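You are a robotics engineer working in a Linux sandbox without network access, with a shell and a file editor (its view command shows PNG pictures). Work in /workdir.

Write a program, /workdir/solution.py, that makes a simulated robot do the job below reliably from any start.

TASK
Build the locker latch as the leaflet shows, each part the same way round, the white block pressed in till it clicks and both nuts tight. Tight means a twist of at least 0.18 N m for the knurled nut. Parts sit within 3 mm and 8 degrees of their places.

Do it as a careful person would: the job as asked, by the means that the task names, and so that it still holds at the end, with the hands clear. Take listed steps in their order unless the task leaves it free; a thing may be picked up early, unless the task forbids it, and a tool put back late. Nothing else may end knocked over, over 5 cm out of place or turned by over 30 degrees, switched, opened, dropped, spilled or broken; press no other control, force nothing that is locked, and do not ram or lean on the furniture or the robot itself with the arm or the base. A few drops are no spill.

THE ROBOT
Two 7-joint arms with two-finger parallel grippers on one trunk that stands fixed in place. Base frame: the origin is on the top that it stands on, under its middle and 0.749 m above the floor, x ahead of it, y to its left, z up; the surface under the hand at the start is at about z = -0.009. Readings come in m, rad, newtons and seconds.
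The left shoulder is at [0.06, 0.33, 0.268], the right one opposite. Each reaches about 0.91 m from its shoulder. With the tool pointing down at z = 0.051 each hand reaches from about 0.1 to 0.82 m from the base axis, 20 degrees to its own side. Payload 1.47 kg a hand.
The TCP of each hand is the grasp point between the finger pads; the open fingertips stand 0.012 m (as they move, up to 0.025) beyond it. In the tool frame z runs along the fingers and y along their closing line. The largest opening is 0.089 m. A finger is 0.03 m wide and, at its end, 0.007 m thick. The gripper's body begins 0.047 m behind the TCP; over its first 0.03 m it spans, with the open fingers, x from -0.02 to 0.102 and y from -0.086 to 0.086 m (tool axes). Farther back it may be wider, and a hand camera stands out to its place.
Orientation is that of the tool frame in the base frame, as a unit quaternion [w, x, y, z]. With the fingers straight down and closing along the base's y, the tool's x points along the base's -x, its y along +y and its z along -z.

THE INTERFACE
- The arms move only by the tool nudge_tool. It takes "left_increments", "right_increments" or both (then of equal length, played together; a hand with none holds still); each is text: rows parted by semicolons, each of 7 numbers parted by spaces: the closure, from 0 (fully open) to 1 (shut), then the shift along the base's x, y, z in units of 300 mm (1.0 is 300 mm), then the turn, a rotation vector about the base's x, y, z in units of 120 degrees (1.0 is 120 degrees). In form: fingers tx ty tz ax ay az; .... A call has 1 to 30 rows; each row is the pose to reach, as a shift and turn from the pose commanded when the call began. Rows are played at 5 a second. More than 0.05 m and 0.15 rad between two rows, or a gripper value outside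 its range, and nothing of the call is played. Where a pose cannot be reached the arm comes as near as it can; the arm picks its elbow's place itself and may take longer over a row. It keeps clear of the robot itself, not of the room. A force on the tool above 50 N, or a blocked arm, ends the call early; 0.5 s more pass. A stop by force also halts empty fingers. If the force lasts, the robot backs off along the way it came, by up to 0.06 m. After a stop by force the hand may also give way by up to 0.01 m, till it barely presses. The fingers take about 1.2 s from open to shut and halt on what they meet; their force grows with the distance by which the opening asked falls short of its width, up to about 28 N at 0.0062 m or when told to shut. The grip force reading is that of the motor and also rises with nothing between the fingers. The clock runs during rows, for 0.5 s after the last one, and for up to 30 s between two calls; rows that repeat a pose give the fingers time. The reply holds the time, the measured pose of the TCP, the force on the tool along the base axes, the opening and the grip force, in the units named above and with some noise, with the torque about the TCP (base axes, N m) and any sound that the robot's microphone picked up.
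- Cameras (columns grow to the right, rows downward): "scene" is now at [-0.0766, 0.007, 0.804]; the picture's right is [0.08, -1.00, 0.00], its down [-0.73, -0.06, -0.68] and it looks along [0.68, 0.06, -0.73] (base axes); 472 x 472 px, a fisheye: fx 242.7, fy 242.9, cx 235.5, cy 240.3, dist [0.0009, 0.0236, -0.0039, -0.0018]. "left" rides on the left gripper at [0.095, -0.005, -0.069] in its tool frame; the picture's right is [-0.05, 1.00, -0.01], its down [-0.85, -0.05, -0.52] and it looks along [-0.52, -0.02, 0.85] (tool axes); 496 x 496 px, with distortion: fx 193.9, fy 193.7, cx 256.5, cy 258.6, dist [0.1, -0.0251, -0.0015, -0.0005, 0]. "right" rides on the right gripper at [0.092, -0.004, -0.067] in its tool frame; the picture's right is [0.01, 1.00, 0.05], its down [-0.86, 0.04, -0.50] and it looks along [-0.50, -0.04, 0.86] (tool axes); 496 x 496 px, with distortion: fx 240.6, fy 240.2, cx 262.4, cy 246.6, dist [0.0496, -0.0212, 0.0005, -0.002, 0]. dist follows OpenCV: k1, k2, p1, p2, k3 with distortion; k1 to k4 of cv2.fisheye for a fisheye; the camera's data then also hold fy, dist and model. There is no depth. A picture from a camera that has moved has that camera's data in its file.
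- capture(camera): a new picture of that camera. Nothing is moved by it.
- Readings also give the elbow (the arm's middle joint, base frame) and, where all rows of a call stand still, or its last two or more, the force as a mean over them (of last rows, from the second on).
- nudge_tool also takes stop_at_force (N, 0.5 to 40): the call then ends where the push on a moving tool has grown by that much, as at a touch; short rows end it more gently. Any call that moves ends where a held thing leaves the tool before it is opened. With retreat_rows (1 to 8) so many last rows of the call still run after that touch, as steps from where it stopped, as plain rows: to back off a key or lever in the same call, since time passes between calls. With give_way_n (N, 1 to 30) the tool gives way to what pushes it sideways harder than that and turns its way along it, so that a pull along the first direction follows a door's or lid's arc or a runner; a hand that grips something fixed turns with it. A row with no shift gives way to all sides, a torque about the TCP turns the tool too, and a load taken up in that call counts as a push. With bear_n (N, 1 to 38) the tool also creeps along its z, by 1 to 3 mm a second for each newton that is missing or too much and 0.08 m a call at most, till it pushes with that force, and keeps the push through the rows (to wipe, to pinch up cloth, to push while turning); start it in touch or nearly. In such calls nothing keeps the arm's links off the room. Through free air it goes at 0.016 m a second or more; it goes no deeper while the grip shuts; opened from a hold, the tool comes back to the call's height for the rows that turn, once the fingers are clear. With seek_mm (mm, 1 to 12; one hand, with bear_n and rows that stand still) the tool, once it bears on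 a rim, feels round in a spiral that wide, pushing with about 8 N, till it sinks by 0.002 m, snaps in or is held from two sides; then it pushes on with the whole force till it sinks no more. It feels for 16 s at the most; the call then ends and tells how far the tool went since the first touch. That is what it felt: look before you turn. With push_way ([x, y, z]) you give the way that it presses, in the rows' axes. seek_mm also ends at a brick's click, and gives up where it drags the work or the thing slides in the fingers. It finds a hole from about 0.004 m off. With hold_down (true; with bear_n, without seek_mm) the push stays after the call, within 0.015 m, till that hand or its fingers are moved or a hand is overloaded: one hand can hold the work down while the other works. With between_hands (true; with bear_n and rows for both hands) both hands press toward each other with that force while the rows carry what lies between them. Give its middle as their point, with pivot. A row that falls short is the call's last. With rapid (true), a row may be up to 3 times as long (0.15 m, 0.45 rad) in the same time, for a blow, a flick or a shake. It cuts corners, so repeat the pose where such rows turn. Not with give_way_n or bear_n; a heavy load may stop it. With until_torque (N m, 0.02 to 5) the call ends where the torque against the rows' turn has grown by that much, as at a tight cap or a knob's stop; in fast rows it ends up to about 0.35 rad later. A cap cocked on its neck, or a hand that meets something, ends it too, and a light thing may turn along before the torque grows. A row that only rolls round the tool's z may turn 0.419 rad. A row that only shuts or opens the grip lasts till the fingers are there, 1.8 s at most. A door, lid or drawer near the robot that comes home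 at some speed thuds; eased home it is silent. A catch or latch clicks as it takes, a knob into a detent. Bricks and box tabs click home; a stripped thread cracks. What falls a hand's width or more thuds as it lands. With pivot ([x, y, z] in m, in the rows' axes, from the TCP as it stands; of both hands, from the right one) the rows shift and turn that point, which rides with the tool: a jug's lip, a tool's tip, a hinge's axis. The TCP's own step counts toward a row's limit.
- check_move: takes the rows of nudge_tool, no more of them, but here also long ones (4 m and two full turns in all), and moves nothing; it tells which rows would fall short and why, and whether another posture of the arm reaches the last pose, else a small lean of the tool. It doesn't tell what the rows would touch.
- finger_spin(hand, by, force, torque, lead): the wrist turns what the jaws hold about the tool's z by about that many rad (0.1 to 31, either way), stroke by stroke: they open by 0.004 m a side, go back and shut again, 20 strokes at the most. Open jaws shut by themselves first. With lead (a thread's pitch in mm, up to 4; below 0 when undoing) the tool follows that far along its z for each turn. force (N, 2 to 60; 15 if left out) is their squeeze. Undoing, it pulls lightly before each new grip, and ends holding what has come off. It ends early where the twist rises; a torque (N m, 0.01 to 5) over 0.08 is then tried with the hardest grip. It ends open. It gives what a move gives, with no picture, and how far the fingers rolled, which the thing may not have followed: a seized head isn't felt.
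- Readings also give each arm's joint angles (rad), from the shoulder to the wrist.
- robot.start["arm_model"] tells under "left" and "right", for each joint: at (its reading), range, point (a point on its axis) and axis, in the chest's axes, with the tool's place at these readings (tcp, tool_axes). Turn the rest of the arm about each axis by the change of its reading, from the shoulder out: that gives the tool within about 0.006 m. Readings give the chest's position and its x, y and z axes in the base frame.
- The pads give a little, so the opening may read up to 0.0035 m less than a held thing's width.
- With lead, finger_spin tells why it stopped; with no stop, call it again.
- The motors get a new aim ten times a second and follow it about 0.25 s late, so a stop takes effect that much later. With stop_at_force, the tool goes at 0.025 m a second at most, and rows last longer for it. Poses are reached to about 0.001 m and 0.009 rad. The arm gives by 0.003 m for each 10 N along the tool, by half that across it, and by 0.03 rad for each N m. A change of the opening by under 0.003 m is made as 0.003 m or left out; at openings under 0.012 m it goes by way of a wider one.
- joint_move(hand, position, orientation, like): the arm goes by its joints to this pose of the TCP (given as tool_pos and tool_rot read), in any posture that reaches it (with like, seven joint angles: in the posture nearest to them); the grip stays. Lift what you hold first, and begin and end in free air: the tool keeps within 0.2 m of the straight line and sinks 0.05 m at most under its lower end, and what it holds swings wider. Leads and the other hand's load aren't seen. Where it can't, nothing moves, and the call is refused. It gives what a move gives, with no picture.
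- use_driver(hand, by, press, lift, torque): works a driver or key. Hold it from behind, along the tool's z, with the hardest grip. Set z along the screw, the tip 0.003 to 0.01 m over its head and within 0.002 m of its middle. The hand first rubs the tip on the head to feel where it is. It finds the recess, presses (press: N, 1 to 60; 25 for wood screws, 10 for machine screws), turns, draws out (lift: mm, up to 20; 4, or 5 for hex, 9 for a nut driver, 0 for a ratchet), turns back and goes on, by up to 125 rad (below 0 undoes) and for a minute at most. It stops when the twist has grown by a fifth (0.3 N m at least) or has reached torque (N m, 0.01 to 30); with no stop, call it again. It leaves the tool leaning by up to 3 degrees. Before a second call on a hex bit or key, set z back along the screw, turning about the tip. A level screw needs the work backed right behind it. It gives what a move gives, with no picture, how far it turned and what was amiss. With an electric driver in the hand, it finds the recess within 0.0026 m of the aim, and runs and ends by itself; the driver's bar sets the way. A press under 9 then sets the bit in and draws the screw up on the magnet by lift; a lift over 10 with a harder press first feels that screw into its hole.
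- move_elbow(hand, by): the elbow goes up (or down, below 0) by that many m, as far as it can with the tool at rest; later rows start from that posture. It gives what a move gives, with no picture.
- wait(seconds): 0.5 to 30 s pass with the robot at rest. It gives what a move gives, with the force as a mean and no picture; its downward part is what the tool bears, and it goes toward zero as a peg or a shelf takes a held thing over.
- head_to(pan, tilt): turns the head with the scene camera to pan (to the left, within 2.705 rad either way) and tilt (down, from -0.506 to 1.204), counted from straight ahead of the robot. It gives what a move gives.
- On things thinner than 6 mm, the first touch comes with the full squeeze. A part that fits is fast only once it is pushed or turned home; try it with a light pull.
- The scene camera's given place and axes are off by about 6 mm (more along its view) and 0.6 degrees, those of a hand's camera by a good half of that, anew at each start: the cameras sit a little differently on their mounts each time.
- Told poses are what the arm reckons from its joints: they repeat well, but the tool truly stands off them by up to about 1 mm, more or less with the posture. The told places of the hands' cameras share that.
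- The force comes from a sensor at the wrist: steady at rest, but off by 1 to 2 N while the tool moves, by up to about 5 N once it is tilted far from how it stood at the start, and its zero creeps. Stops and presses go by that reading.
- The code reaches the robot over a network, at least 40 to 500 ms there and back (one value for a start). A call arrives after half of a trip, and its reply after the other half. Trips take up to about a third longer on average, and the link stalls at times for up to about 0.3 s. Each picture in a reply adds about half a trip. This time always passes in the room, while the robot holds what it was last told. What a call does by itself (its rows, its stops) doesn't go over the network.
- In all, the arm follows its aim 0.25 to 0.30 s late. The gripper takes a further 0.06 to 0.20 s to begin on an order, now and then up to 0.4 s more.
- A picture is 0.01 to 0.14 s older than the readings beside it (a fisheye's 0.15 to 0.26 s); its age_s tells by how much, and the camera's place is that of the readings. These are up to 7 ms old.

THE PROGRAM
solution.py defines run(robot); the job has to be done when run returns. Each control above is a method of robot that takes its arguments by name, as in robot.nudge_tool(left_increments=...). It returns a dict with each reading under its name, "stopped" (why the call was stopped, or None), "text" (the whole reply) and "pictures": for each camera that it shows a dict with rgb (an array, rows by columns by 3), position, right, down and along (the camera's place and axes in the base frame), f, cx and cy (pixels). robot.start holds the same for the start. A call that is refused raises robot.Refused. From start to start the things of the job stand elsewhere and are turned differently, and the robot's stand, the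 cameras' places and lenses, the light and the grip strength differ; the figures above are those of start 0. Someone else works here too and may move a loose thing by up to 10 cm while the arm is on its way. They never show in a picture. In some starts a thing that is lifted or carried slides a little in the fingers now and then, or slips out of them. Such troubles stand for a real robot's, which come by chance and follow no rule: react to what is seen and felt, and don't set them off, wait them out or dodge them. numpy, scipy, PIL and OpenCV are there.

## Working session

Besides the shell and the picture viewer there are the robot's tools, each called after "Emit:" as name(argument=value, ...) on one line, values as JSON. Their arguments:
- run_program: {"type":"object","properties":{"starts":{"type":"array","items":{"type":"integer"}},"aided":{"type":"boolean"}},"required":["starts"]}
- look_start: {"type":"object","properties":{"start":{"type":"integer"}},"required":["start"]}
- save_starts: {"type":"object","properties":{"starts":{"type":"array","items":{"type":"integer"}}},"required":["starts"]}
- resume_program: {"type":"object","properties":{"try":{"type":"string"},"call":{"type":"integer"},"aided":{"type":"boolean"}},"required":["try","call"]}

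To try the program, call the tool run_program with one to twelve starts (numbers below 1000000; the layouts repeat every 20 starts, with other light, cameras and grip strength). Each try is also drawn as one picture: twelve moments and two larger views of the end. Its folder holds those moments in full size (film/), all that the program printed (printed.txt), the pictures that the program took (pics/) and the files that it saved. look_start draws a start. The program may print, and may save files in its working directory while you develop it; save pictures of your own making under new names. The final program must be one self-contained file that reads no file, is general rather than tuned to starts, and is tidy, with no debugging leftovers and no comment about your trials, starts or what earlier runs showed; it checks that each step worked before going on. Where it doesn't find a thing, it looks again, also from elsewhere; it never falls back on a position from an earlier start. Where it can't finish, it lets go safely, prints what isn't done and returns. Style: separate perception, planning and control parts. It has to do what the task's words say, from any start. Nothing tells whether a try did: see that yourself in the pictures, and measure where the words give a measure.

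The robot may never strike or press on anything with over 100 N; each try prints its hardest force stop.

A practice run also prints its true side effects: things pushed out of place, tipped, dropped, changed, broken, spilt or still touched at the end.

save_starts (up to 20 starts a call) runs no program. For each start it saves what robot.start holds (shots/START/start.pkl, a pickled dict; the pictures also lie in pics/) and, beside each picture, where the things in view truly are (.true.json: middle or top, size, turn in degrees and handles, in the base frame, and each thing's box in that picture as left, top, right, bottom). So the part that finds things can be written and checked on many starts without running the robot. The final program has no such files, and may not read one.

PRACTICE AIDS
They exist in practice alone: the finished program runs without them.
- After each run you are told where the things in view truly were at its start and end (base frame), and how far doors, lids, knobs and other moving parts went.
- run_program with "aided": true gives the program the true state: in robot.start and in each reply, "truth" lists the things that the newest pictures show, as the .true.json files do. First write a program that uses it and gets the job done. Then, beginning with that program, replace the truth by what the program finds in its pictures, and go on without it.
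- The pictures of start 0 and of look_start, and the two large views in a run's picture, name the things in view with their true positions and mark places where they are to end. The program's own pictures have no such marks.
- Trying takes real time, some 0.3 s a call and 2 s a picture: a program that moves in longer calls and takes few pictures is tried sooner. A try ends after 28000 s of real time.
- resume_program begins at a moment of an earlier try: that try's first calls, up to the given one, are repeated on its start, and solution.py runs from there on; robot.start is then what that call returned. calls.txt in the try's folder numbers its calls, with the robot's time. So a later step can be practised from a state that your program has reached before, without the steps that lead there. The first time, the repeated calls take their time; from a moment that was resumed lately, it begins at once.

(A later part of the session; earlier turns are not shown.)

```bash
cd /workdir && cat src/e2_colour.py src/f_scene.py
```

```text
# =============================================================================
# Perception: recognising parts by their colours and edges
# =============================================================================

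# Ranges of log brightness, saturation and hue (degrees), all against the board's grey.
# A material without a hue may take on the colour of the table.
MATERIALS = {
    "red": ((-3, 3), (0.28, 9), (8, 44)),
    "orange": ((-3, 3), (0.3, 9), (41, 72)),
    "brass": ((-3, 3), (0.3, 9), (60, 105)),
    "yellow": ((-3, 3), (0.4, 9), (66, 100)),
    "green": ((-3, -0.2), (0.22, 9), (150, 220)),
    "blue": ((-3, 3), (0.26, 9), (212, 270)),
    "glass": ((-0.8, 0.3), (0.045, 0.25), (180, 265)),
    "white": ((-0.6, 3), (0.035, 0.2), (25, 125)),
    "steel": ((-1.3, 3), (-1, 0.09), None),
    "chrome": ((-2, 3), (-1, 0.2), None),
    "black": ((-9, -0.5), (-1, 0.15), None),
    "hole": ((-9, -0.1), (-1, 9), None),
    "slot": ((-9, 0.2), (-1, 0.3), None),
}
LAYERS = [*MATERIALS, "any", "plain"]


def within(values, low, high, softness):
    return np.clip(0.5 + np.minimum(values - low, high - values) / softness, 0, 1)


def blurred(image, width):
    return cv2.GaussianBlur(image, (0, 0), width)


def dark_dots(image, size):
    """How much darker each pixel is than what lies round it on all sides."""
    lines = np.ones((1, size)), np.ones((size, 1)), np.eye(size), np.eye(size)[::-1]
    return np.min([cv2.morphologyEx(image, cv2.MORPH_BLACKHAT, np.uint8(line)) for line in lines], axis=0)


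def weigh_materials(view, grey, table_colour, board):
    """For each layer and pixel, from -100 to 100, how the pixel speaks for that material."""
    table, tint = np.float32(table_colour - grey), view.colours - np.float32(grey)
    tint[view.rgb.min(axis=2) > 215, 1:] = 0.02, 0.05  # glare has no colour of its own
    bare = view.outside(board.hulls())[..., None] * table
    pixels_per_mm = MM * view.focal[0] / max(view.pose.pos[2] - board.pose.pos[2], 0.08)
    light = cv2.resize((tint - bare)[..., 0] * view.clear, None, fx=0.25, fy=0.25)
    light = cv2.medianBlur(np.uint8(np.clip(light, -0.3, 0.3) * 400 + 128), int(10 * pixels_per_mm) * 2 + 3)
    tint[..., 0] -= cv2.resize(np.float32(light) - 128, tint.shape[1::-1]) / 400
    brightness, chroma, contrast = tint[..., 0], tint[..., 1:], tint - bare

    hue_change = np.linalg.norm(blurred(contrast[..., 1:], 0.8), axis=2) / (0.06 + 0.2 * np.abs(bare[..., 1]))
    odd = within(np.hypot(np.maximum(contrast[..., 0] / 0.15, -contrast[..., 0] / 0.4), hue_change), 1, 1e3, 0.8)
    unshaded = within(np.hypot(np.maximum(contrast[..., 0], 0) / 0.12, hue_change), 1, 1e3, 1.2)
    peak, dip = (cv2.morphologyEx(brightness, way, np.ones((int(3 * pixels_per_mm) * 2 + 3,) * 2))
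                 for way in (cv2.MORPH_TOPHAT, cv2.MORPH_BLACKHAT))
    glint = cv2.dilate(within(blurred(peak, 0.8), 0.22, 9, 0.25), np.ones((int(pixels_per_mm) * 2 + 1,) * 2))
    dot = within(dark_dots(brightness, int(5 * pixels_per_mm) * 2 + 5), 0.2, 9, 0.2)
    signs = {"steel": 0.15 * odd + 0.55 * unshaded, "chrome": 1.6 * glint - 0.6, "hole": 1.8 * dot - 0.8,
             "slot": 1.6 * within(dip, 0.15, 9, 0.15) - 0.6}

    saturation, hue = cv2.cartToPolar(chroma[..., 0], chroma[..., 1], angleInDegrees=True)
    mirrored = np.clip(chroma @ table[1:] / (table[1:] @ table[1:] + 1e-4), 0, 1.3)
    own_saturation = np.linalg.norm(chroma - mirrored[..., None] * table[1:], axis=2)
    layers = []
    for name, (shades, strengths, hues) in MATERIALS.items():
        amount = saturation if hues else own_saturation
        fit = within(brightness, *shades, 0.3) * within(amount, *strengths, 0.02 + 0.3 * amount)
        fit *= within(hue, *hues, 10) if hues else 1
        layers.append(fit * signs.get(name, odd) - (1 - fit))
    return np.int8(np.array([*layers, 2 * odd - 1, 0 * odd]) * (100 * view.clear))


def sweep_colours(view, shape, pose, shifts, screens=()):
    """For each shift of a shape, how well the colours match, up to 1.

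    Its materials should show inside its outline, and its main one not round it.
    Each further material counts as a mark, however small it is.
    """
    eye, middle = view.pose.pos, pose(shape.middle)
    cells = grid(1.3, 1.3, 1 / 10) * shape.radius
    points = Pose(turn_onto(UP, unit(eye - middle)), middle)(cells).reshape(-1, 3)
    distance, solid = shape.cast(pose.local(eye), (points - eye) @ pose.rot)
    pixels, inside = view.project(points), np.isfinite(distance)
    beyond = ndimage.distance_transform_edt(~inside.reshape(cells.shape[:2])).ravel()
    ring, inside = (beyond > 1.5) & (beyond < 3.5) & view.sees(pixels), inside & view.sees(pixels)
    for screen in screens:
        inside[inside] = ~screen.hides(eye, eye + (points - eye)[inside] * distance[inside, None])
    layers = np.array([LAYERS.index(material) for material in shape.materials])
    layer = layers[solid[inside]]
    count = np.bincount(layer, minlength=1)[layer]
    weights = np.where(layer == layers[0], 0.85 / (count + 6), 0.25 / (count + 2))
    moved = pixels + (view.project(middle + shifts) - view.project(middle))[:, None]
    columns, rows = np.clip(moved + 0.5, 0, min(view.clear.shape) - 1).astype(int).transpose(2, 0, 1)
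    match = view.materials[layer, rows[:, inside], columns[:, inside]] @ weights
    spill = np.maximum(view.materials[layers[0], rows[:, ring], columns[:, ring]], 0).sum(axis=1)
    return (match - 1.3 * spill / (ring.sum() + 1)) / 100


def likeness(views, shape, pose, shifts):
    """The best score of a shape over these shifts, and its pose there."""
    scores = np.mean([sweep_colours(view, shape, pose, shifts) + sweep_edges(view, shape, pose, shifts, 2 * MM)
                      for view in views], axis=0)
    return scores.max(), pose.shifted(shifts[scores.argmax()])


def best_of(trials, count=1):
    return sorted(trials, key=lambda trial: -trial[0])[:count]


def climb(views, shape, pose):
    """Tips and shifts a shape step by step for as long as it looks more alike."""
    shifts = np.array(list(itertools.product(np.arange(-2, 3) * 1.5 * MM, repeat=3)))
    score, pose = likeness(views, shape, pose, shifts)
    for angle in np.array([6, 6, 6, 4, 4, 2]) * MM / shape.radius:
        pivot = Pose(pos=pose(shape.middle))
        tipped = [pivot @ Pose(turn(axis * angle)) @ pivot.inv() @ pose for axis in (X, -X, Y, -Y, Z, -Z)]
        [(score, pose)] = best_of([(score, pose), *(likeness(views, shape, p, shifts) for p in tipped)])
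    return pose


def settle(views, shape, pose, spread, screens=()):
    """Fits a shape to the edges; gives its score, up to about 2, and its pose.

    A pose gains by each edge that it explains and loses by each that it lacks.
    """
    pose = fit_pose(views, shape, pose, spread, screens=screens)
    share, length = edge_support(views, shape, pose, screens)
    usual = sum(10 * shape.radius / view.pixel_size(pose(shape.middle)) for view in views)
    colours = np.mean([sweep_colours(view, shape, pose, np.zeros((1, 3)), screens) for view in views])
    return colours + 0.3 + (share - 0.3) * length / usual, pose


def look_alikes(shape, pose):
    """The poses that leave the bulk of a shape where it is, but turned over or end for end."""
    bulk = np.vstack([solid.corners for solid in shape.solids if len(solid.corners) < 20] or [shape.corners])
    size, pivot = np.ptp(bulk, axis=0), Pose(pos=(bulk.min(axis=0) + bulk.max(axis=0)) / 2)
    return [pose @ pivot @ Pose(rot) @ pivot.inv() for rot in Rotation.create_group("O").as_matrix()
            if np.abs(np.abs(rot) @ size - size).max() < 3.5 * MM and np.trace(rot) < 2.9]


LEVEL = np.array([2 * MM, 2 * MM, 0.7 * MM, 0.003, 0.003, 0.1])
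TIPPED = np.array([2 * MM, 2 * MM, 2 * MM, 0.1, 0.1, 0.1])


def rough_poses(views, kind, place, levels):
    """The best few ways for a part to lie on one of the levels near a place, with their scores."""
    radius = kind.shape.radius
    across = grid(*[8 * MM + 0.12 * radius] * 2, 2 * MM + 0.02 * radius).reshape(-1, 3)
    shifts = np.vstack([across + UP * level for level in levels])
    trials = []
    for up in kind.rests:
        span = 2 * np.pi / (kind.turns if abs(up[2]) > 0.999 else 1)
        for yaw in np.arange(0, span, min(20 * DEG, 8 * MM / radius)):
            trials.append(likeness(views, kind.shape, kind.resting(up, yaw, place * [1, 1, 0]), shifts))
    return best_of(trials, 4)


def recognise(views, kind, place, levels, neighbours):
    """Finds a part near a place, on whatever face it lies or leans.

    Gives its score, its pose, and by how much this beats any other way round.
    """
    shape = kind.shape

    def judged(start, spread):
        score, pose = settle(views, shape, start, spread, [b for b in neighbours if b.shape is not TABLE])
        gap = min(Body(shape, pose).gap(body, 6 * MM) for body in neighbours)
        return score - 0.05 * max(abs(gap) / MM - 1.5, 0), kind.unrolled(pose)

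    trials = rough_poses(views[:2], kind, place, levels)
    if trials[0][0] < 0.45:
        return *trials[0], 0
    finds, spread = [judged(start, LEVEL) for _, start in trials], LEVEL
    [(score, pose)] = best_of(finds)
    if len(levels) > 1 or score < 1:
        leaning = [judged(climb(views[:3], shape, start), TIPPED) for _, start in trials[:3]]
        if best_of(leaning)[0][0] > score + 0.08:
            finds, pose, spread = leaning, best_of(leaning)[0][1], TIPPED
    finds += [judged(other, spread) for other in look_alikes(shape, pose) if kind.turn_between(pose, other) > 1]
    [(score, pose)] = best_of(finds)
    rival = max([0, *(value for value, other in finds if kind.turn_between(pose, other) > 1)])
    return score, pose, score - rival


# =============================================================================
# Perception: what is known of the bench
# =============================================================================

SURE = 0.85
LIKELY = 0.5


def under(body, points, margin):
    """Which points lie within a body's outline as seen from above."""
    sides = ConvexHull(body.corners[:, :2]).equations
    return (points[..., :2] @ sides[:, :2].T + sides[:, 2]).max(axis=-1) < margin


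def tops(bodies, points):
    """The height of the highest of these bodies at each point."""
    above = points * [1, 1, 0] + UP
    return 1 - np.min([body.shape.cast(body.pose.local(above), -body.pose.rot[2:])[0] for body in bodies], axis=0)


def plainness(kind):
    """Sorts the parts that are easiest to tell first: the cover, then those with strong colours."""
    main = kind.shape.materials[0]
    return main != "glass", main == "steel", -MATERIALS[main][1][0], len(kind.shape.materials)


def likely_places(kind, cells, layers):
    """The places of a plan that have the most of a part's materials."""
    width = kind.shape.radius / (3 * MM) / 3
    heat = sum(np.sqrt(np.maximum(blurred(layer, width) - 1.2 * blurred(layer, 3 * width), 0) + 0.003)
               * {"steel": 0.3, "chrome": 0, "slot": 0, "hole": 2}.get(name, 1)
               for name, layer in zip(MATERIALS, layers) if name in kind.shape.materials)
    peaks = (heat == ndimage.maximum_filter(heat, int(6 * width))) & (heat > np.median(heat) + 0.06)
    return cells[peaks][np.argsort(-heat[peaks])][:5 if kind.turns < ROUND else 16]


@dataclass(eq=False)
class Part:
    """One part of the kit. Its pose is None while it is held or lost; its seat, while it is loose."""
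    kind: Kind
    pose: Pose = None
    seat: int = None

    @property
    def body(self):
        return Body(self.kind.shape, self.pose)


class Scene:
    """The board with the case, the things round it and the parts."""

    def __init__(self, case_pose):
        self.kinds, self.parts, self.colours, self.basket, self.strays = [], [], {}, None, []
        self.set_board(USUAL_SCALE, case_pose)
        self.case = Body(USUAL_CASE, case_pose, 0.01)
        self.leaflet = Body(EASEL, self.table.pose @ Pose(pos=(0, 0.2, 0)), 0.03)

    def set_board(self, scale, pose):
        self.board, self.fittings = (Body(shape.scaled(scale), pose) for shape in (BOARD, FITTINGS))
        self.table = Body(TABLE, pose.raised(-self.board.shape.size[2]))

    def furniture(self):
        """The tall things that stand about."""
        wall = Body(WALL, self.leaflet.pose, 0.02)
        return [body for body in (self.leaflet, wall, self.basket, *ROBOT_STAND) if body]

    def low_things(self):
        return [self.table, self.board, self.fittings, self.case, *(part.body for part in self.parts if part.pose)]

    def obstacles(self):
        return self.low_things() + self.furniture() + self.strays

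    def near(self, place, reach):
        return [body for body in self.low_things()
                if body is self.table or body.distances(place[None], 2 * reach)[0] < reach]

    def loose(self, kind=None):
        return [part for part in self.parts if part.seat is None and kind in (None, part.kind)]

    def lost(self, kind=None):
        return [part for part in self.loose(kind) if not part.pose]

    def seat_pose(self, kind, seat):
        return self.case.pose @ Pose(pos=kind.seats[seat])

    def measure(self, views, scale, case_pose):
        """Takes over the calibration, and finds the board and the colours of the bench."""
        self.case = Body(CASE.scaled(scale), case_pose)
        self.set_board(scale, fit_pose(views, BOARD.scaled(scale), case_pose, [2 * MM, 2 * MM, 0, 0, 0, 0.01]))
        self.kinds = [kind.scaled(scale) for kind in KIT]
        self.parts = [Part(kind) for kind in self.kinds for _ in kind.seats]
        patches = (self.board.pose(grid(0.35, 0.13, 5 * MM) + [0, 0.033, 0]),
                   self.table.pose(grid(0.2, 0.04, 5 * MM) - [0, 0.16, 0]))
        for camera in {view.camera for view in views}:
            own = [view for view in views if view.camera == camera]
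            self.colours[camera] = [np.median(np.vstack([view.colours_at(patch) for view in own]), axis=0)
                                    for patch in patches]

    def read(self, view):
        """Adds to a view what its colours tell, once those of the bench are known."""
        if view.camera in self.colours:
            view.materials = weigh_materials(view, *self.colours[view.camera], self.board)
        return view

    def find_leaflet(self, views, half, step, margin):
        pose = search_edges(views, SHEET, self.leaflet.pose, half, np.linspace(-2.4, 2.4, 9) * half[1], step)
        self.leaflet = Body(EASEL, fit_pose(views, SHEET, pose, [step, step, 0, 0, 0, 0.02]), margin)
        note("leaflet", self.leaflet.pose.pos * 1000, pose.yaw / DEG, edge_support(views, SHEET, self.leaflet.pose)[0])  # DEV

    def find_basket(self, views):
        """Looks for a basket beyond either end of the board."""
        trials = []
        for end, scale in itertools.product((-1, 1), (0.93, 0.98, 1.03, 1.08)):
            shape, pose = BASKET.scaled(scale), self.table.pose @ Pose(pos=(end * 0.51, 0.05, 0))
            facing = [view for view in views if view.sees(view.project(pose(shape.points))).mean() > 0.25]
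            if facing:
                pose = likeness(facing, shape, pose, grid(0.05, 0.12, 6 * MM).reshape(-1, 3) @ pose.rot.T)[1]
                pose = search_edges(facing, shape, pose, (0.03, 0.02), np.arange(-6, 7, 2) * DEG, 3 * MM)
                trials.append((*settle(facing, shape, pose, [3 * MM, 3 * MM, 2 * MM, 0, 0, 0.02]), scale))
        for score, pose, scale in best_of(trials):
            note("basket", pose.pos * 1000, pose.yaw / DEG, scale, score)  # DEV
            self.basket = Body(FULL_BASKET.scaled(scale), pose, 4 * MM) if score > 0.3 else None

    def open_views(self, views, place, radius, count):
        """The views that show a place best, from different sides."""
        points = place + radius * BALL * [1, 1, 0.3]
        worth = {}
        for view in views:
            shown = view.sees(view.project(points))
            for body in self.furniture() if shown.mean() > 0.6 else ():
                shown &= ~body.hides(view.pose.pos, points)
            if shown.mean() > 0.6:
                worth[view] = shown.mean() ** 2 * unit(view.pose.pos - place)[2] ** 0.5 / view.pixel_size(place)
        chosen = []
        while worth and len(chosen) < count:
            chosen.append(max(worth, key=worth.get))
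            del worth[chosen[-1]]
            for view in worth:
                worth[view] *= min(0.6 + angle_between(view.pose.pos - place, chosen[-1].pose.pos - place), 1)
        return chosen

    def material_map(self, views):
        """A plan of the bench: its cells, and for each layer how much of it they show."""
        cells = self.board.pose(grid(0.54, 0.3, 3 * MM) - [0, 0.04, 0])
        points = cells.reshape(-1, 3)
        points[:, 2] = tops([self.table, self.board], points) + 13 * MM
        total, count = np.zeros((len(LAYERS), len(points)), np.float32), np.zeros(len(points), np.float32)
        for view in views:
            pixels = view.project(points)
            column, row = np.clip(pixels + 0.5, 0, min(view.clear.shape) - 1).astype(int).T
            shown = view.sees(pixels)
            for body in self.furniture():
                shown[shown] = ~body.hides(view.pose.pos, points[shown])
            weight = shown * (0.3 / np.linalg.norm(points - view.pose.pos, axis=1)) ** 3
            total += np.maximum(view.materials[:, row, column], 0) * np.float32(weight / 100)
            count += weight
        return cells, (total / (count + 0.05)).reshape(-1, *cells.shape[:2])

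    def find_parts(self, views):
        """Looks in these views for all parts whose place isn't known."""
        cells, layers = self.material_map(views)
        finds = []
        for kind in sorted(filter(self.lost, self.kinds), key=plainness):
            taken = [self.case, *(part.body for part in self.parts if part.pose)]
            vacant = np.all([~under(body, cells, 6 * MM) for body in taken], axis=0)
            for place in likely_places(kind, cells, layers * np.where(vacant, 1, 0.1)):
                score, pose, _ = self.recognise_at(views, kind, place)
                note("   ", kind.name, place * 1000, score, _) if score > 0.45 else None  # DEV
                finds.append((score, kind, pose))
                self.adopt(finds[-1:], SURE)
                if not self.lost(kind):
                    break
        self.adopt(finds, LIKELY)

    def adopt(self, finds, least):
        """Gives lost parts the best of these finds, where no other part lies."""
        for score, kind, pose in best_of(finds, len(finds)):
            if score > least and self.lost(kind):
                if all(Body(kind.shape, pose).gap(part.body, MM) > -2 * MM for part in self.parts if part.pose):
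                    self.lost(kind)[0].pose = pose

    def recognise_at(self, views, kind, place, count=4):
        """The score, the pose and the lead over other poses of a part of this kind near a place."""
        radius = kind.shape.radius
        neighbours = self.near(np.r_[place[:2], self.board.pose.pos[2] + 0.01], radius + 0.03)
        heights = tops(neighbours, place + grid(0.8 * radius, 0.8 * radius, 3 * MM).reshape(-1, 3))
        levels = np.unique(np.quantile(heights, [0.02, 0.3, 0.6, 0.85, 0.97], method="nearest").round(4))
        place = np.r_[place[:2], np.median(heights) + 8 * MM]
        views = self.open_views(views, place, radius, count)
        return recognise(views, kind, place, levels, neighbours) if views else (0, None, 0)

    def refit(self, views, kind, pose, spread, reach=0.0):
        """The score and pose of a part that should be within a level reach of this pose."""
        if reach:
            pose = likeness(views, kind.shape, pose, grid(reach, reach, MM).reshape(-1, 3))[1]
        screens = [body for body in self.near(pose.pos, 0.06) if body is not self.table]
        return settle(views, kind.shape, pose, spread, screens)

    def sight_case(self, view, held):
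        """The case's pose as this view tells it, or None if it isn't where it was."""
        screens = [body for body in (*(part.body for part in self.parts if part.pose), held)
                   if "glass" not in body.shape.materials]
        pose = fit_pose([view], self.case.shape, self.case.pose, [MM, MM, 0.5 * MM, 0.003, 0.003, 0.01],
                        (5, 3, 2, 1.5), screens)
        share, length = edge_support([view], self.case.shape, pose, screens)
        note("   case", self.case.pose.step_to(pose) * 1000, share, length)  # DEV
        return pose if share > 0.25 else None
```

```bash
cd /workdir && cat src/g_arm.py src/h_grips.py
```

```text
# =============================================================================
# Planning: arm kinematics and routes
# =============================================================================

ROW_SHIFT = 0.045
ROW_TURN = 0.132
MOST_ROWS = 30


class Linkage:
    """The kinematics of one arm."""

    def __init__(self, model, chest):
        self.at, self.limits = np.array(model["at"]), np.array(model["range"])
        self.points, self.axes = chest(model["point"]), unit(model["axis"]) @ chest.rot.T
        u, _, vt = np.linalg.svd(np.array(model["tool_axes"]).T)
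        self.tool = chest @ Pose(u @ vt, model["tcp"])
        self.shoulder, self.sense = self.points[0], np.sign(self.axes[0][2])

    def place(self, joints):
        """The tool's pose, and a point and the axis of each joint."""
        rot, pos = np.eye(3), np.zeros(3)
        points, axes = np.empty((7, 3)), np.empty((7, 3))
        for i in range(7):
            points[i], axes[i] = rot @ self.points[i] + pos, rot @ self.axes[i]
            rot = rot @ turn(self.axes[i] * (joints[i] - self.at[i]))
            pos = points[i] - rot @ self.points[i]
        return Pose(rot, pos) @ self.tool, points, axes

    def limbs(self, joints):
        """Points along the arm from the shoulder to the flange."""
        _, points, axes = self.place(joints)
        bend = points[4] + axes[4] * (axes[4] @ (points[3] - points[4]))
        line = [points[0], points[3], bend, points[4], points[6]]
        return np.vstack([np.linspace(a, b, int(norm(b - a) / 0.05) + 2)
                          for a, b in zip(line, line[1:])])

    def solve(self, joints, goal, freedom=np.ones(7), steps=40):
        """The joints that reach a pose with the least change, or None."""
        joints = np.array(joints, float)
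        for _ in range(steps):
            tool, points, axes = self.place(joints)
            error = tool.step_to(goal)
            if norm(error) < 5e-4:
                return joints
            slopes = np.vstack([np.cross(axes, tool.pos - points).T, axes.T]) * freedom
            change = slopes.T @ np.linalg.solve(slopes @ slopes.T + 1e-4 * np.eye(6), error)
            joints += change * min(1, 0.35 / max(np.abs(change).max(), 1e-9))
        return None

    def slack(self, joints):
        """How far the nearest joint is from its end."""
        return float(np.minimum(joints - self.limits[:, 0], self.limits[:, 1] - joints).min())

    def strain(self, joints):
        """A cost for postures near a joint's end or with the wrist or the elbow straight."""
        return (4 * max(0.4 - self.slack(joints), 0) + 4 * max(0.35 - abs(joints[5]), 0)
                + 2 * max(0.9 - joints[3], 0) + 0.5 * abs(joints[2]) + (abs(joints[4]) > 2.2))

    def postures(self, goal):
        """Yields postures that reach a pose: the plain one, then with the elbow or wrist turned."""
        side = bearing(goal([0, 0, -0.25]) - self.shoulder)
        roll = self.sense * wrap(side - heading_of(goal))
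        for swing, flip in ((0, 0), (0.7, 0), (-0.7, 0), (0, 1), (0.5, 1), (-0.5, 1)):
            seed = [self.sense * side - swing, 0, swing, 2.2, flip * np.pi,
                    0.94 - 1.88 * flip, roll + flip * np.pi]
            joints = self.solve(seed, goal, np.array([1, 1, 0, 1, 1, 1, 1]))
            if joints is not None:
                joints[::2] = wrap(joints[::2])
                if self.slack(joints) > 0.08:
                    yield joints

    def follow(self, joints, poses):
        """The postures in which the arm would pass these poses, or None if it can't."""
        passed = []
        for pose in poses:
            reached = self.solve(joints, pose, steps=8)
            if (reached is None or np.abs(reached - joints).max() > 0.7
                    or self.slack(reached) < min(0.04, self.slack(joints))):
                return None
            joints = reached
            passed.append(joints)
        return passed

    def effort(self, joints, poses):
        """The worst strain on the way along these poses; infinite if it can't be gone."""
        passed = self.follow(joints, poses)
        return np.inf if passed is None else max(map(self.strain, [joints, *passed]))

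    def best_posture(self, goal, then=()):
        """The least effort for reaching a pose and going on from it, and the posture for that."""
        best = np.inf, None
        for joints in self.postures(goal):
            best = min(best, (self.effort(joints, then), joints), key=lambda pair: pair[0])
            if best[0] < 0.4:
                break
        return best


def track(start, goal, laps=0, round_about=None, step=ROW_SHIFT):
    """Row poses from one tool pose to another, straight or in an arc round a point."""
    swing = wrap(heading_of(goal) - heading_of(start)) + 2 * np.pi * laps
    lean = turn_vector(start.rot.T @ turn_z(-swing) @ goal.rot)
    centre, arc = np.zeros(3), 0.0
    if round_about is not None:
        centre = round_about
        arc = wrap(bearing(goal.pos - centre) - bearing(start.pos - centre))
    first, last = start.pos - centre, turn_z(-arc) @ (goal.pos - centre)
    length = norm(last - first) + abs(arc) * max(norm(first[:2]), norm(last[:2]))
    count = int(max(length / step, (abs(swing) + norm(lean)) / ROW_TURN)) + 1
    return [Pose(turn_z(swing * f) @ start.rot @ turn(lean * f),
                 centre + turn_z(arc * f) @ (first + (last - first) * f))
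            for f in np.arange(1, count + 1) / count]


def at_least(pose, height):
    return pose.raised(max(height - pose.pos[2], 0))


@dataclass
class Space:
    """The room in which one arm moves, with its fingers so far open and perhaps a load."""
    linkage: Linkage
    obstacles: list
    opening: float
    load: Body = None

    def room(self, tool, limit=0.015):
        """The least gap between the hand with its load and anything else."""
        bodies = [gripper(tool, self.opening)]
        if self.load is not None:
            bodies.append(Body(self.load.shape, tool @ self.load.pose))
        return min(body.gap(other, limit) for body in bodies for other in self.obstacles)

    def limbs_clear(self, joints):
        points = self.linkage.limbs(joints)
        points = points[np.linalg.norm(points - self.linkage.shoulder, axis=1) > 0.2]
        return all(body.distances(points, 0.06).min() > 0.05 for body in self.obstacles)

    def effort(self, tool, then=()):
        """The effort of reaching a pose and going on from it; infinite if the arm has no room."""
        effort, posture = self.linkage.best_posture(tool, then)
        return effort if posture is not None and self.limbs_clear(posture) else np.inf

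    def lifted_clear(self, tool, need=0.012):
        """The pose raised till it has room, or None."""
        for rise in np.arange(0, 0.25, 0.01):
            if self.room(tool.raised(rise)) >= need:
                return tool.raised(rise)
        return None

    def passable(self, poses, need):
        halves = [a.stepped(a.step_to(b) / 2) for a, b in zip(poses, poses[1:])]
        return all(self.room(pose) >= need for pose in poses + halves)

    def routes(self, start, joints, goal):
        """Yields clear ways to a pose, low ones first, each with the posture at its end."""
        need = min(self.room(start), self.room(goal)) - 0.004
        swing = wrap(heading_of(goal) - heading_of(start))
        top = max(start.pos[2], goal.pos[2])
        for laps, about in itertools.product((0, -np.sign(swing)), (None, self.linkage.shoulder)):
            for height in [0, *(top + np.array([0, 0.015, 0.03, 0.06, 0.1, 0.16, 0.24]))]:
                stops = [at_least(start, height), at_least(goal, height)]
                poses = track(*stops, laps, about)
                if not self.passable(stops[:1] + poses, need):
                    continue
                if height > start.pos[2]:
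                    poses = track(start, stops[0]) + stops[:1] + poses
                if height > goal.pos[2]:
                    poses = poses + stops[1:] + track(stops[1], goal)
                passed = self.linkage.follow(joints, poses)
                if passed and all(self.limbs_clear(posture) for posture in passed[::-3]):
                    yield poses, passed[-1]
                break

    def swing_clear(self, joints, posture):
        """Whether the arm can go straight by its joints from one posture to another."""
        return all(self.room(self.linkage.place(between)[0], 0.04) > 0.03 and self.limbs_clear(between)
                   for between in np.linspace(joints, posture, 25))


# =============================================================================
# Planning: where to look from
# =============================================================================

EYE = np.array([0.093, 0.0, -0.068])


def eye_pose(place, distance, heading, tilt, lean, aside=0.0):
    """The tool pose whose camera sees a place from this far off, leaning toward its heading."""
    rot = tool_axes(heading, tilt)
    way = unit(UP + flat(heading) * np.tan(lean) + rot[:, 1] * np.tan(aside))
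    return Pose(rot, place + way * distance - rot @ EYE)


def viewpoint(space, furniture, place, distance, lean, wish, insistence):
    """The cost, heading and tilt of the easiest clear view of a place, with a heading near the wish."""
    options = [(insistence * abs(swing) + cost, wish + swing, tilt * DEG)
               for swing in np.arange(-180, 180, 20) * DEG
               for cost, tilt in ((0, 8), (0.2, 25), (0.4, -10), (0.6, 42))]
    best, points = (np.inf, wish, 0), place + 0.02 * BALL * [1, 1, 0]
    for cost, heading, tilt in sorted(options):
        if cost > best[0]:
            break
        wanted = eye_pose(place, distance, heading, tilt, lean)
        tool = space.lifted_clear(wanted)
        if tool:
            cost += 15 * (tool.pos[2] - wanted.pos[2])
            cost += 4 * np.any([body.hides(tool(EYE), points) for body in furniture], axis=0).mean()
            if cost < best[0]:
                best = min(best, (cost + space.effort(tool), heading, tilt))
    return best


# =============================================================================
# Planning: grips
# =============================================================================

HOVER = 0.03
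PICK_PLAY = 0.011
RELEASE_PLAY = 0.005
FINGER_ROOM = 1.3 * MM


@dataclass(eq=False)
class Transfer:
    """Taking a part at one pose and putting it at another. `hold` is the tool in the part's frame."""
    cost: float
    hand: str
    width: float
    hold: Pose
    pick: Pose
    place: Pose


def way_out(tool):
    """The direction in which open fingers leave a part: between upward and back along them."""
    across = tool.rot[:, 1]
    return unit(unit(UP - across * across[2]) - tool.rot[:, 2])


def backed_off(tool, by=HOVER):
    return tool.shifted(way_out(tool) * by)


def holds_along(kind, pinch, rot, ups):
    """The holds on a pinch with these tool axes, firmest first, each with its cost.

    With each of the `ups` pointing up, the hand stays above the part's foot.
    """
    spots = grid(1, 1, 0.125).reshape(-1, 3)[:, [0, 2, 1]] * [pinch.half[0], 0, pinch.half[1]]
    spots = spots @ pinch.frame.rot.T @ rot
    first, last = spots[:, 2].min(), spots[:, 2].max()
    depths = np.arange(min(last + MM, first + 0.026), first + min(last - first, 4 * MM) / 1.5, -1.2 * MM)
    aside, depth = (values.reshape(-1, 1) for values in np.meshgrid(np.arange(-9, 10) * 1.5 * MM, depths))
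    share = ((np.abs(spots[:, 0] - aside) < 13 * MM) & (spots[:, 2] < depth - 0.5 * MM)).mean(axis=1)
    tools = pinch.frame.pos + np.c_[aside, 0 * aside, depth - finger_reach(pinch.width)] @ rot.T
    usable = share > 0.15
    hand = gripper(Pose(rot), pinch.width + PICK_PLAY).corners
    for up in ups:
        usable &= tools @ up + (hand @ up).min() > (kind.shape.corners @ up).min() + FINGER_ROOM
    costs = 2.5 * (1 - np.sqrt(share)) + 20 * np.abs(aside[:, 0])
    return [(costs[i], Pose(rot, tools[i])) for i in np.argsort(costs) if usable[i]]


def hold_families(kind, pose, up, square):
    """Yields the ways to set the fingers on a part so that it can be put down with `up` upward.

    Each is a least cost, the pinch's width, its holds, and the twins of the pose that it is for.
    A square hold comes straight down on the part as it is put down.
    """
    alike = {}
    for twin in kind.twins(pose):
        alike.setdefault(tuple(np.rint(twin.rot[2] * 8)), []).append(twin)
    for twins, pinch, sign, angle in itertools.product(alike.values(), kind.pinches, (1, -1), range(0, 360, 5)):
        rot = pinch.frame.rot @ turn([0, angle * DEG, 0]) @ np.diag([sign, sign, 1])
        ups = np.array([twins[0].rot[2], up])
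        tilts, rolls = np.arccos(np.clip(-ups @ rot[:, 2], -1, 1)), np.abs(ups @ rot[:, 1])
        if tilts.max() < 68 * DEG and rolls.max() < 0.75 and not (square and tilts[1] > DEG):
            holds = holds_along(kind, pinch, rot, ups)
            base = pinch.cost + 0.5 * tilts @ tilts + 2 * rolls.sum()
            if holds:
                yield base + holds[0][0], pinch.width, [(base + cost, hold) for cost, hold in holds], twins


class Planner:
    """Chooses the hand, the grip and the place for moving a part."""

    def __init__(self, scene, part, spaces, tools, busy):
        self.scene, self.kind, self.pose = scene, part.kind, part.pose
        self.spaces, self.tools, self.busy = spaces, tools, busy
        self.obstacles = [body for body in scene.obstacles() if body.pose is not part.pose]

    def to_seat(self, seat):
        return self.transfer(UP, True, lambda hold: self.kind.twins(self.scene.seat_pose(self.kind, seat)))

    def to_free_spot(self):
        """A transfer to open ground that leaves the part upright, or as near to it as can be."""
        now, spots = self.pose.rot[2], self.free_spots()
        for up in sorted(self.kind.rests, key=lambda rest: -rest[2]):
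            for spot, short in itertools.product(spots, (0, 0.15)):
                nearly = unit(up + short * now)
                transfer = self.transfer(nearly, False, lambda hold: [
                    self.kind.resting(nearly, yaw, spot) for yaw in np.arange(0, 360, 30) * DEG])
                if transfer:
                    return transfer
        return None

    def free_spots(self, count=3):
        """Places on the board with the most room round them, best where both hands reach."""
        board = self.scene.board
        spots = board.pose(grid(*board.shape.size[:2] / 2 - 0.035, 0.01).reshape(-1, 3)
                           + board.shape.middle * [1, 1, 0])
        things = [body for body in self.obstacles if body not in (board, self.scene.table)]
        room = np.min([body.distances(spots + UP * height, 0.075) for body in things
                       for height in (5 * MM, 10 * MM)], axis=0)
        worth = np.where(under(self.scene.case, spots, 0) | (room < self.kind.shape.radius + 0.01), -1, room)
        for space in self.spaces.values():
            reach = np.linalg.norm((spots - space.linkage.shoulder)[:, :2], axis=1)
            worth -= 0.25 * np.maximum(np.abs(reach - 0.45) - 0.13, 0)
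        chosen = []
        while len(chosen) < count and worth.max() > -0.5:
            chosen.append(spots[worth.argmax()])
            worth[np.linalg.norm(spots - chosen[-1], axis=1) < 0.1] = -1
        return chosen

    def has_room(self, tool, opening):
        if tool.rot[2, 2] > -0.3:
            return False
        space = Space(None, self.obstacles, opening)
        return all(space.room(backed_off(tool, by), 0.005) > FINGER_ROOM for by in (0, HOVER, HOVER / 2))

    def fits(self, hold, width):
        """Whether the fingers miss the rest of the part, even if they are set a little off."""
        body = Body(self.kind.shape, Pose())
        return all(gripper(hold @ Pose(pos=(off, 0, MM)), width + 0.3 * MM).gap(body, MM) > 0 for off in (-MM, MM))

    def easiest(self, hand, hold, poses, heading):
        """The least effort for a hand to come down on the part at one of these poses, and that pose."""
        best = np.inf, None
        swings = [(0.1 * abs(wrap(heading_of(pose @ hold) - heading)), pose) for pose in poses]
        for cost, pose in sorted(swings, key=lambda pair: pair[0]):
            if cost < best[0]:
                tool = pose @ hold
                best = min(best, (cost + self.spaces[hand].effort(backed_off(tool), [tool]), pose),
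                           key=lambda pair: pair[0])
        return best

    def transfer(self, up, square, places_for):
        """The best transfer that ends with the part's direction `up` upward, or None."""
        best = Transfer(12, *[None] * 5)
        families = sorted(hold_families(self.kind, self.pose, up, square), key=lambda family: family[0])
        for least, width, holds, twins in families[:80]:
            if least + 0.3 > best.cost:
                break
            for cost, hold, picks, places in self.clear_hold(width, holds, twins, places_for):
                for hand, tool in self.tools.items():
                    first, pick = self.easiest(hand, hold, picks, heading_of(tool))
                    if cost + first < best.cost:
                        second, place = self.easiest(hand, hold, places, heading_of(pick @ hold))
                        total = cost + first + second + 0.4 * (hand != self.busy)
                        if total < best.cost:
                            best = Transfer(total, hand, width, hold, pick, place)
        return best if best.hand else None

    def clear_hold(self, width, holds, twins, places_for):
        """Yields the firmest of the holds that has room at both ends, with the poses where it has."""
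        roomy = Space(None, self.obstacles, width)
        twins = [twin for twin in twins if roomy.room(backed_off(twin @ holds[0][1]), MM) > -0.008]
        for cost, hold in holds if twins else ():
            if self.fits(hold, width):
                picks = [twin for twin in twins if self.has_room(twin @ hold, width + PICK_PLAY)]
                places = picks and [place for place in places_for(hold)
                                    if self.has_room(place @ hold, width + RELEASE_PLAY)]
                if places:
                    yield cost, hold, picks, places
                    return
```

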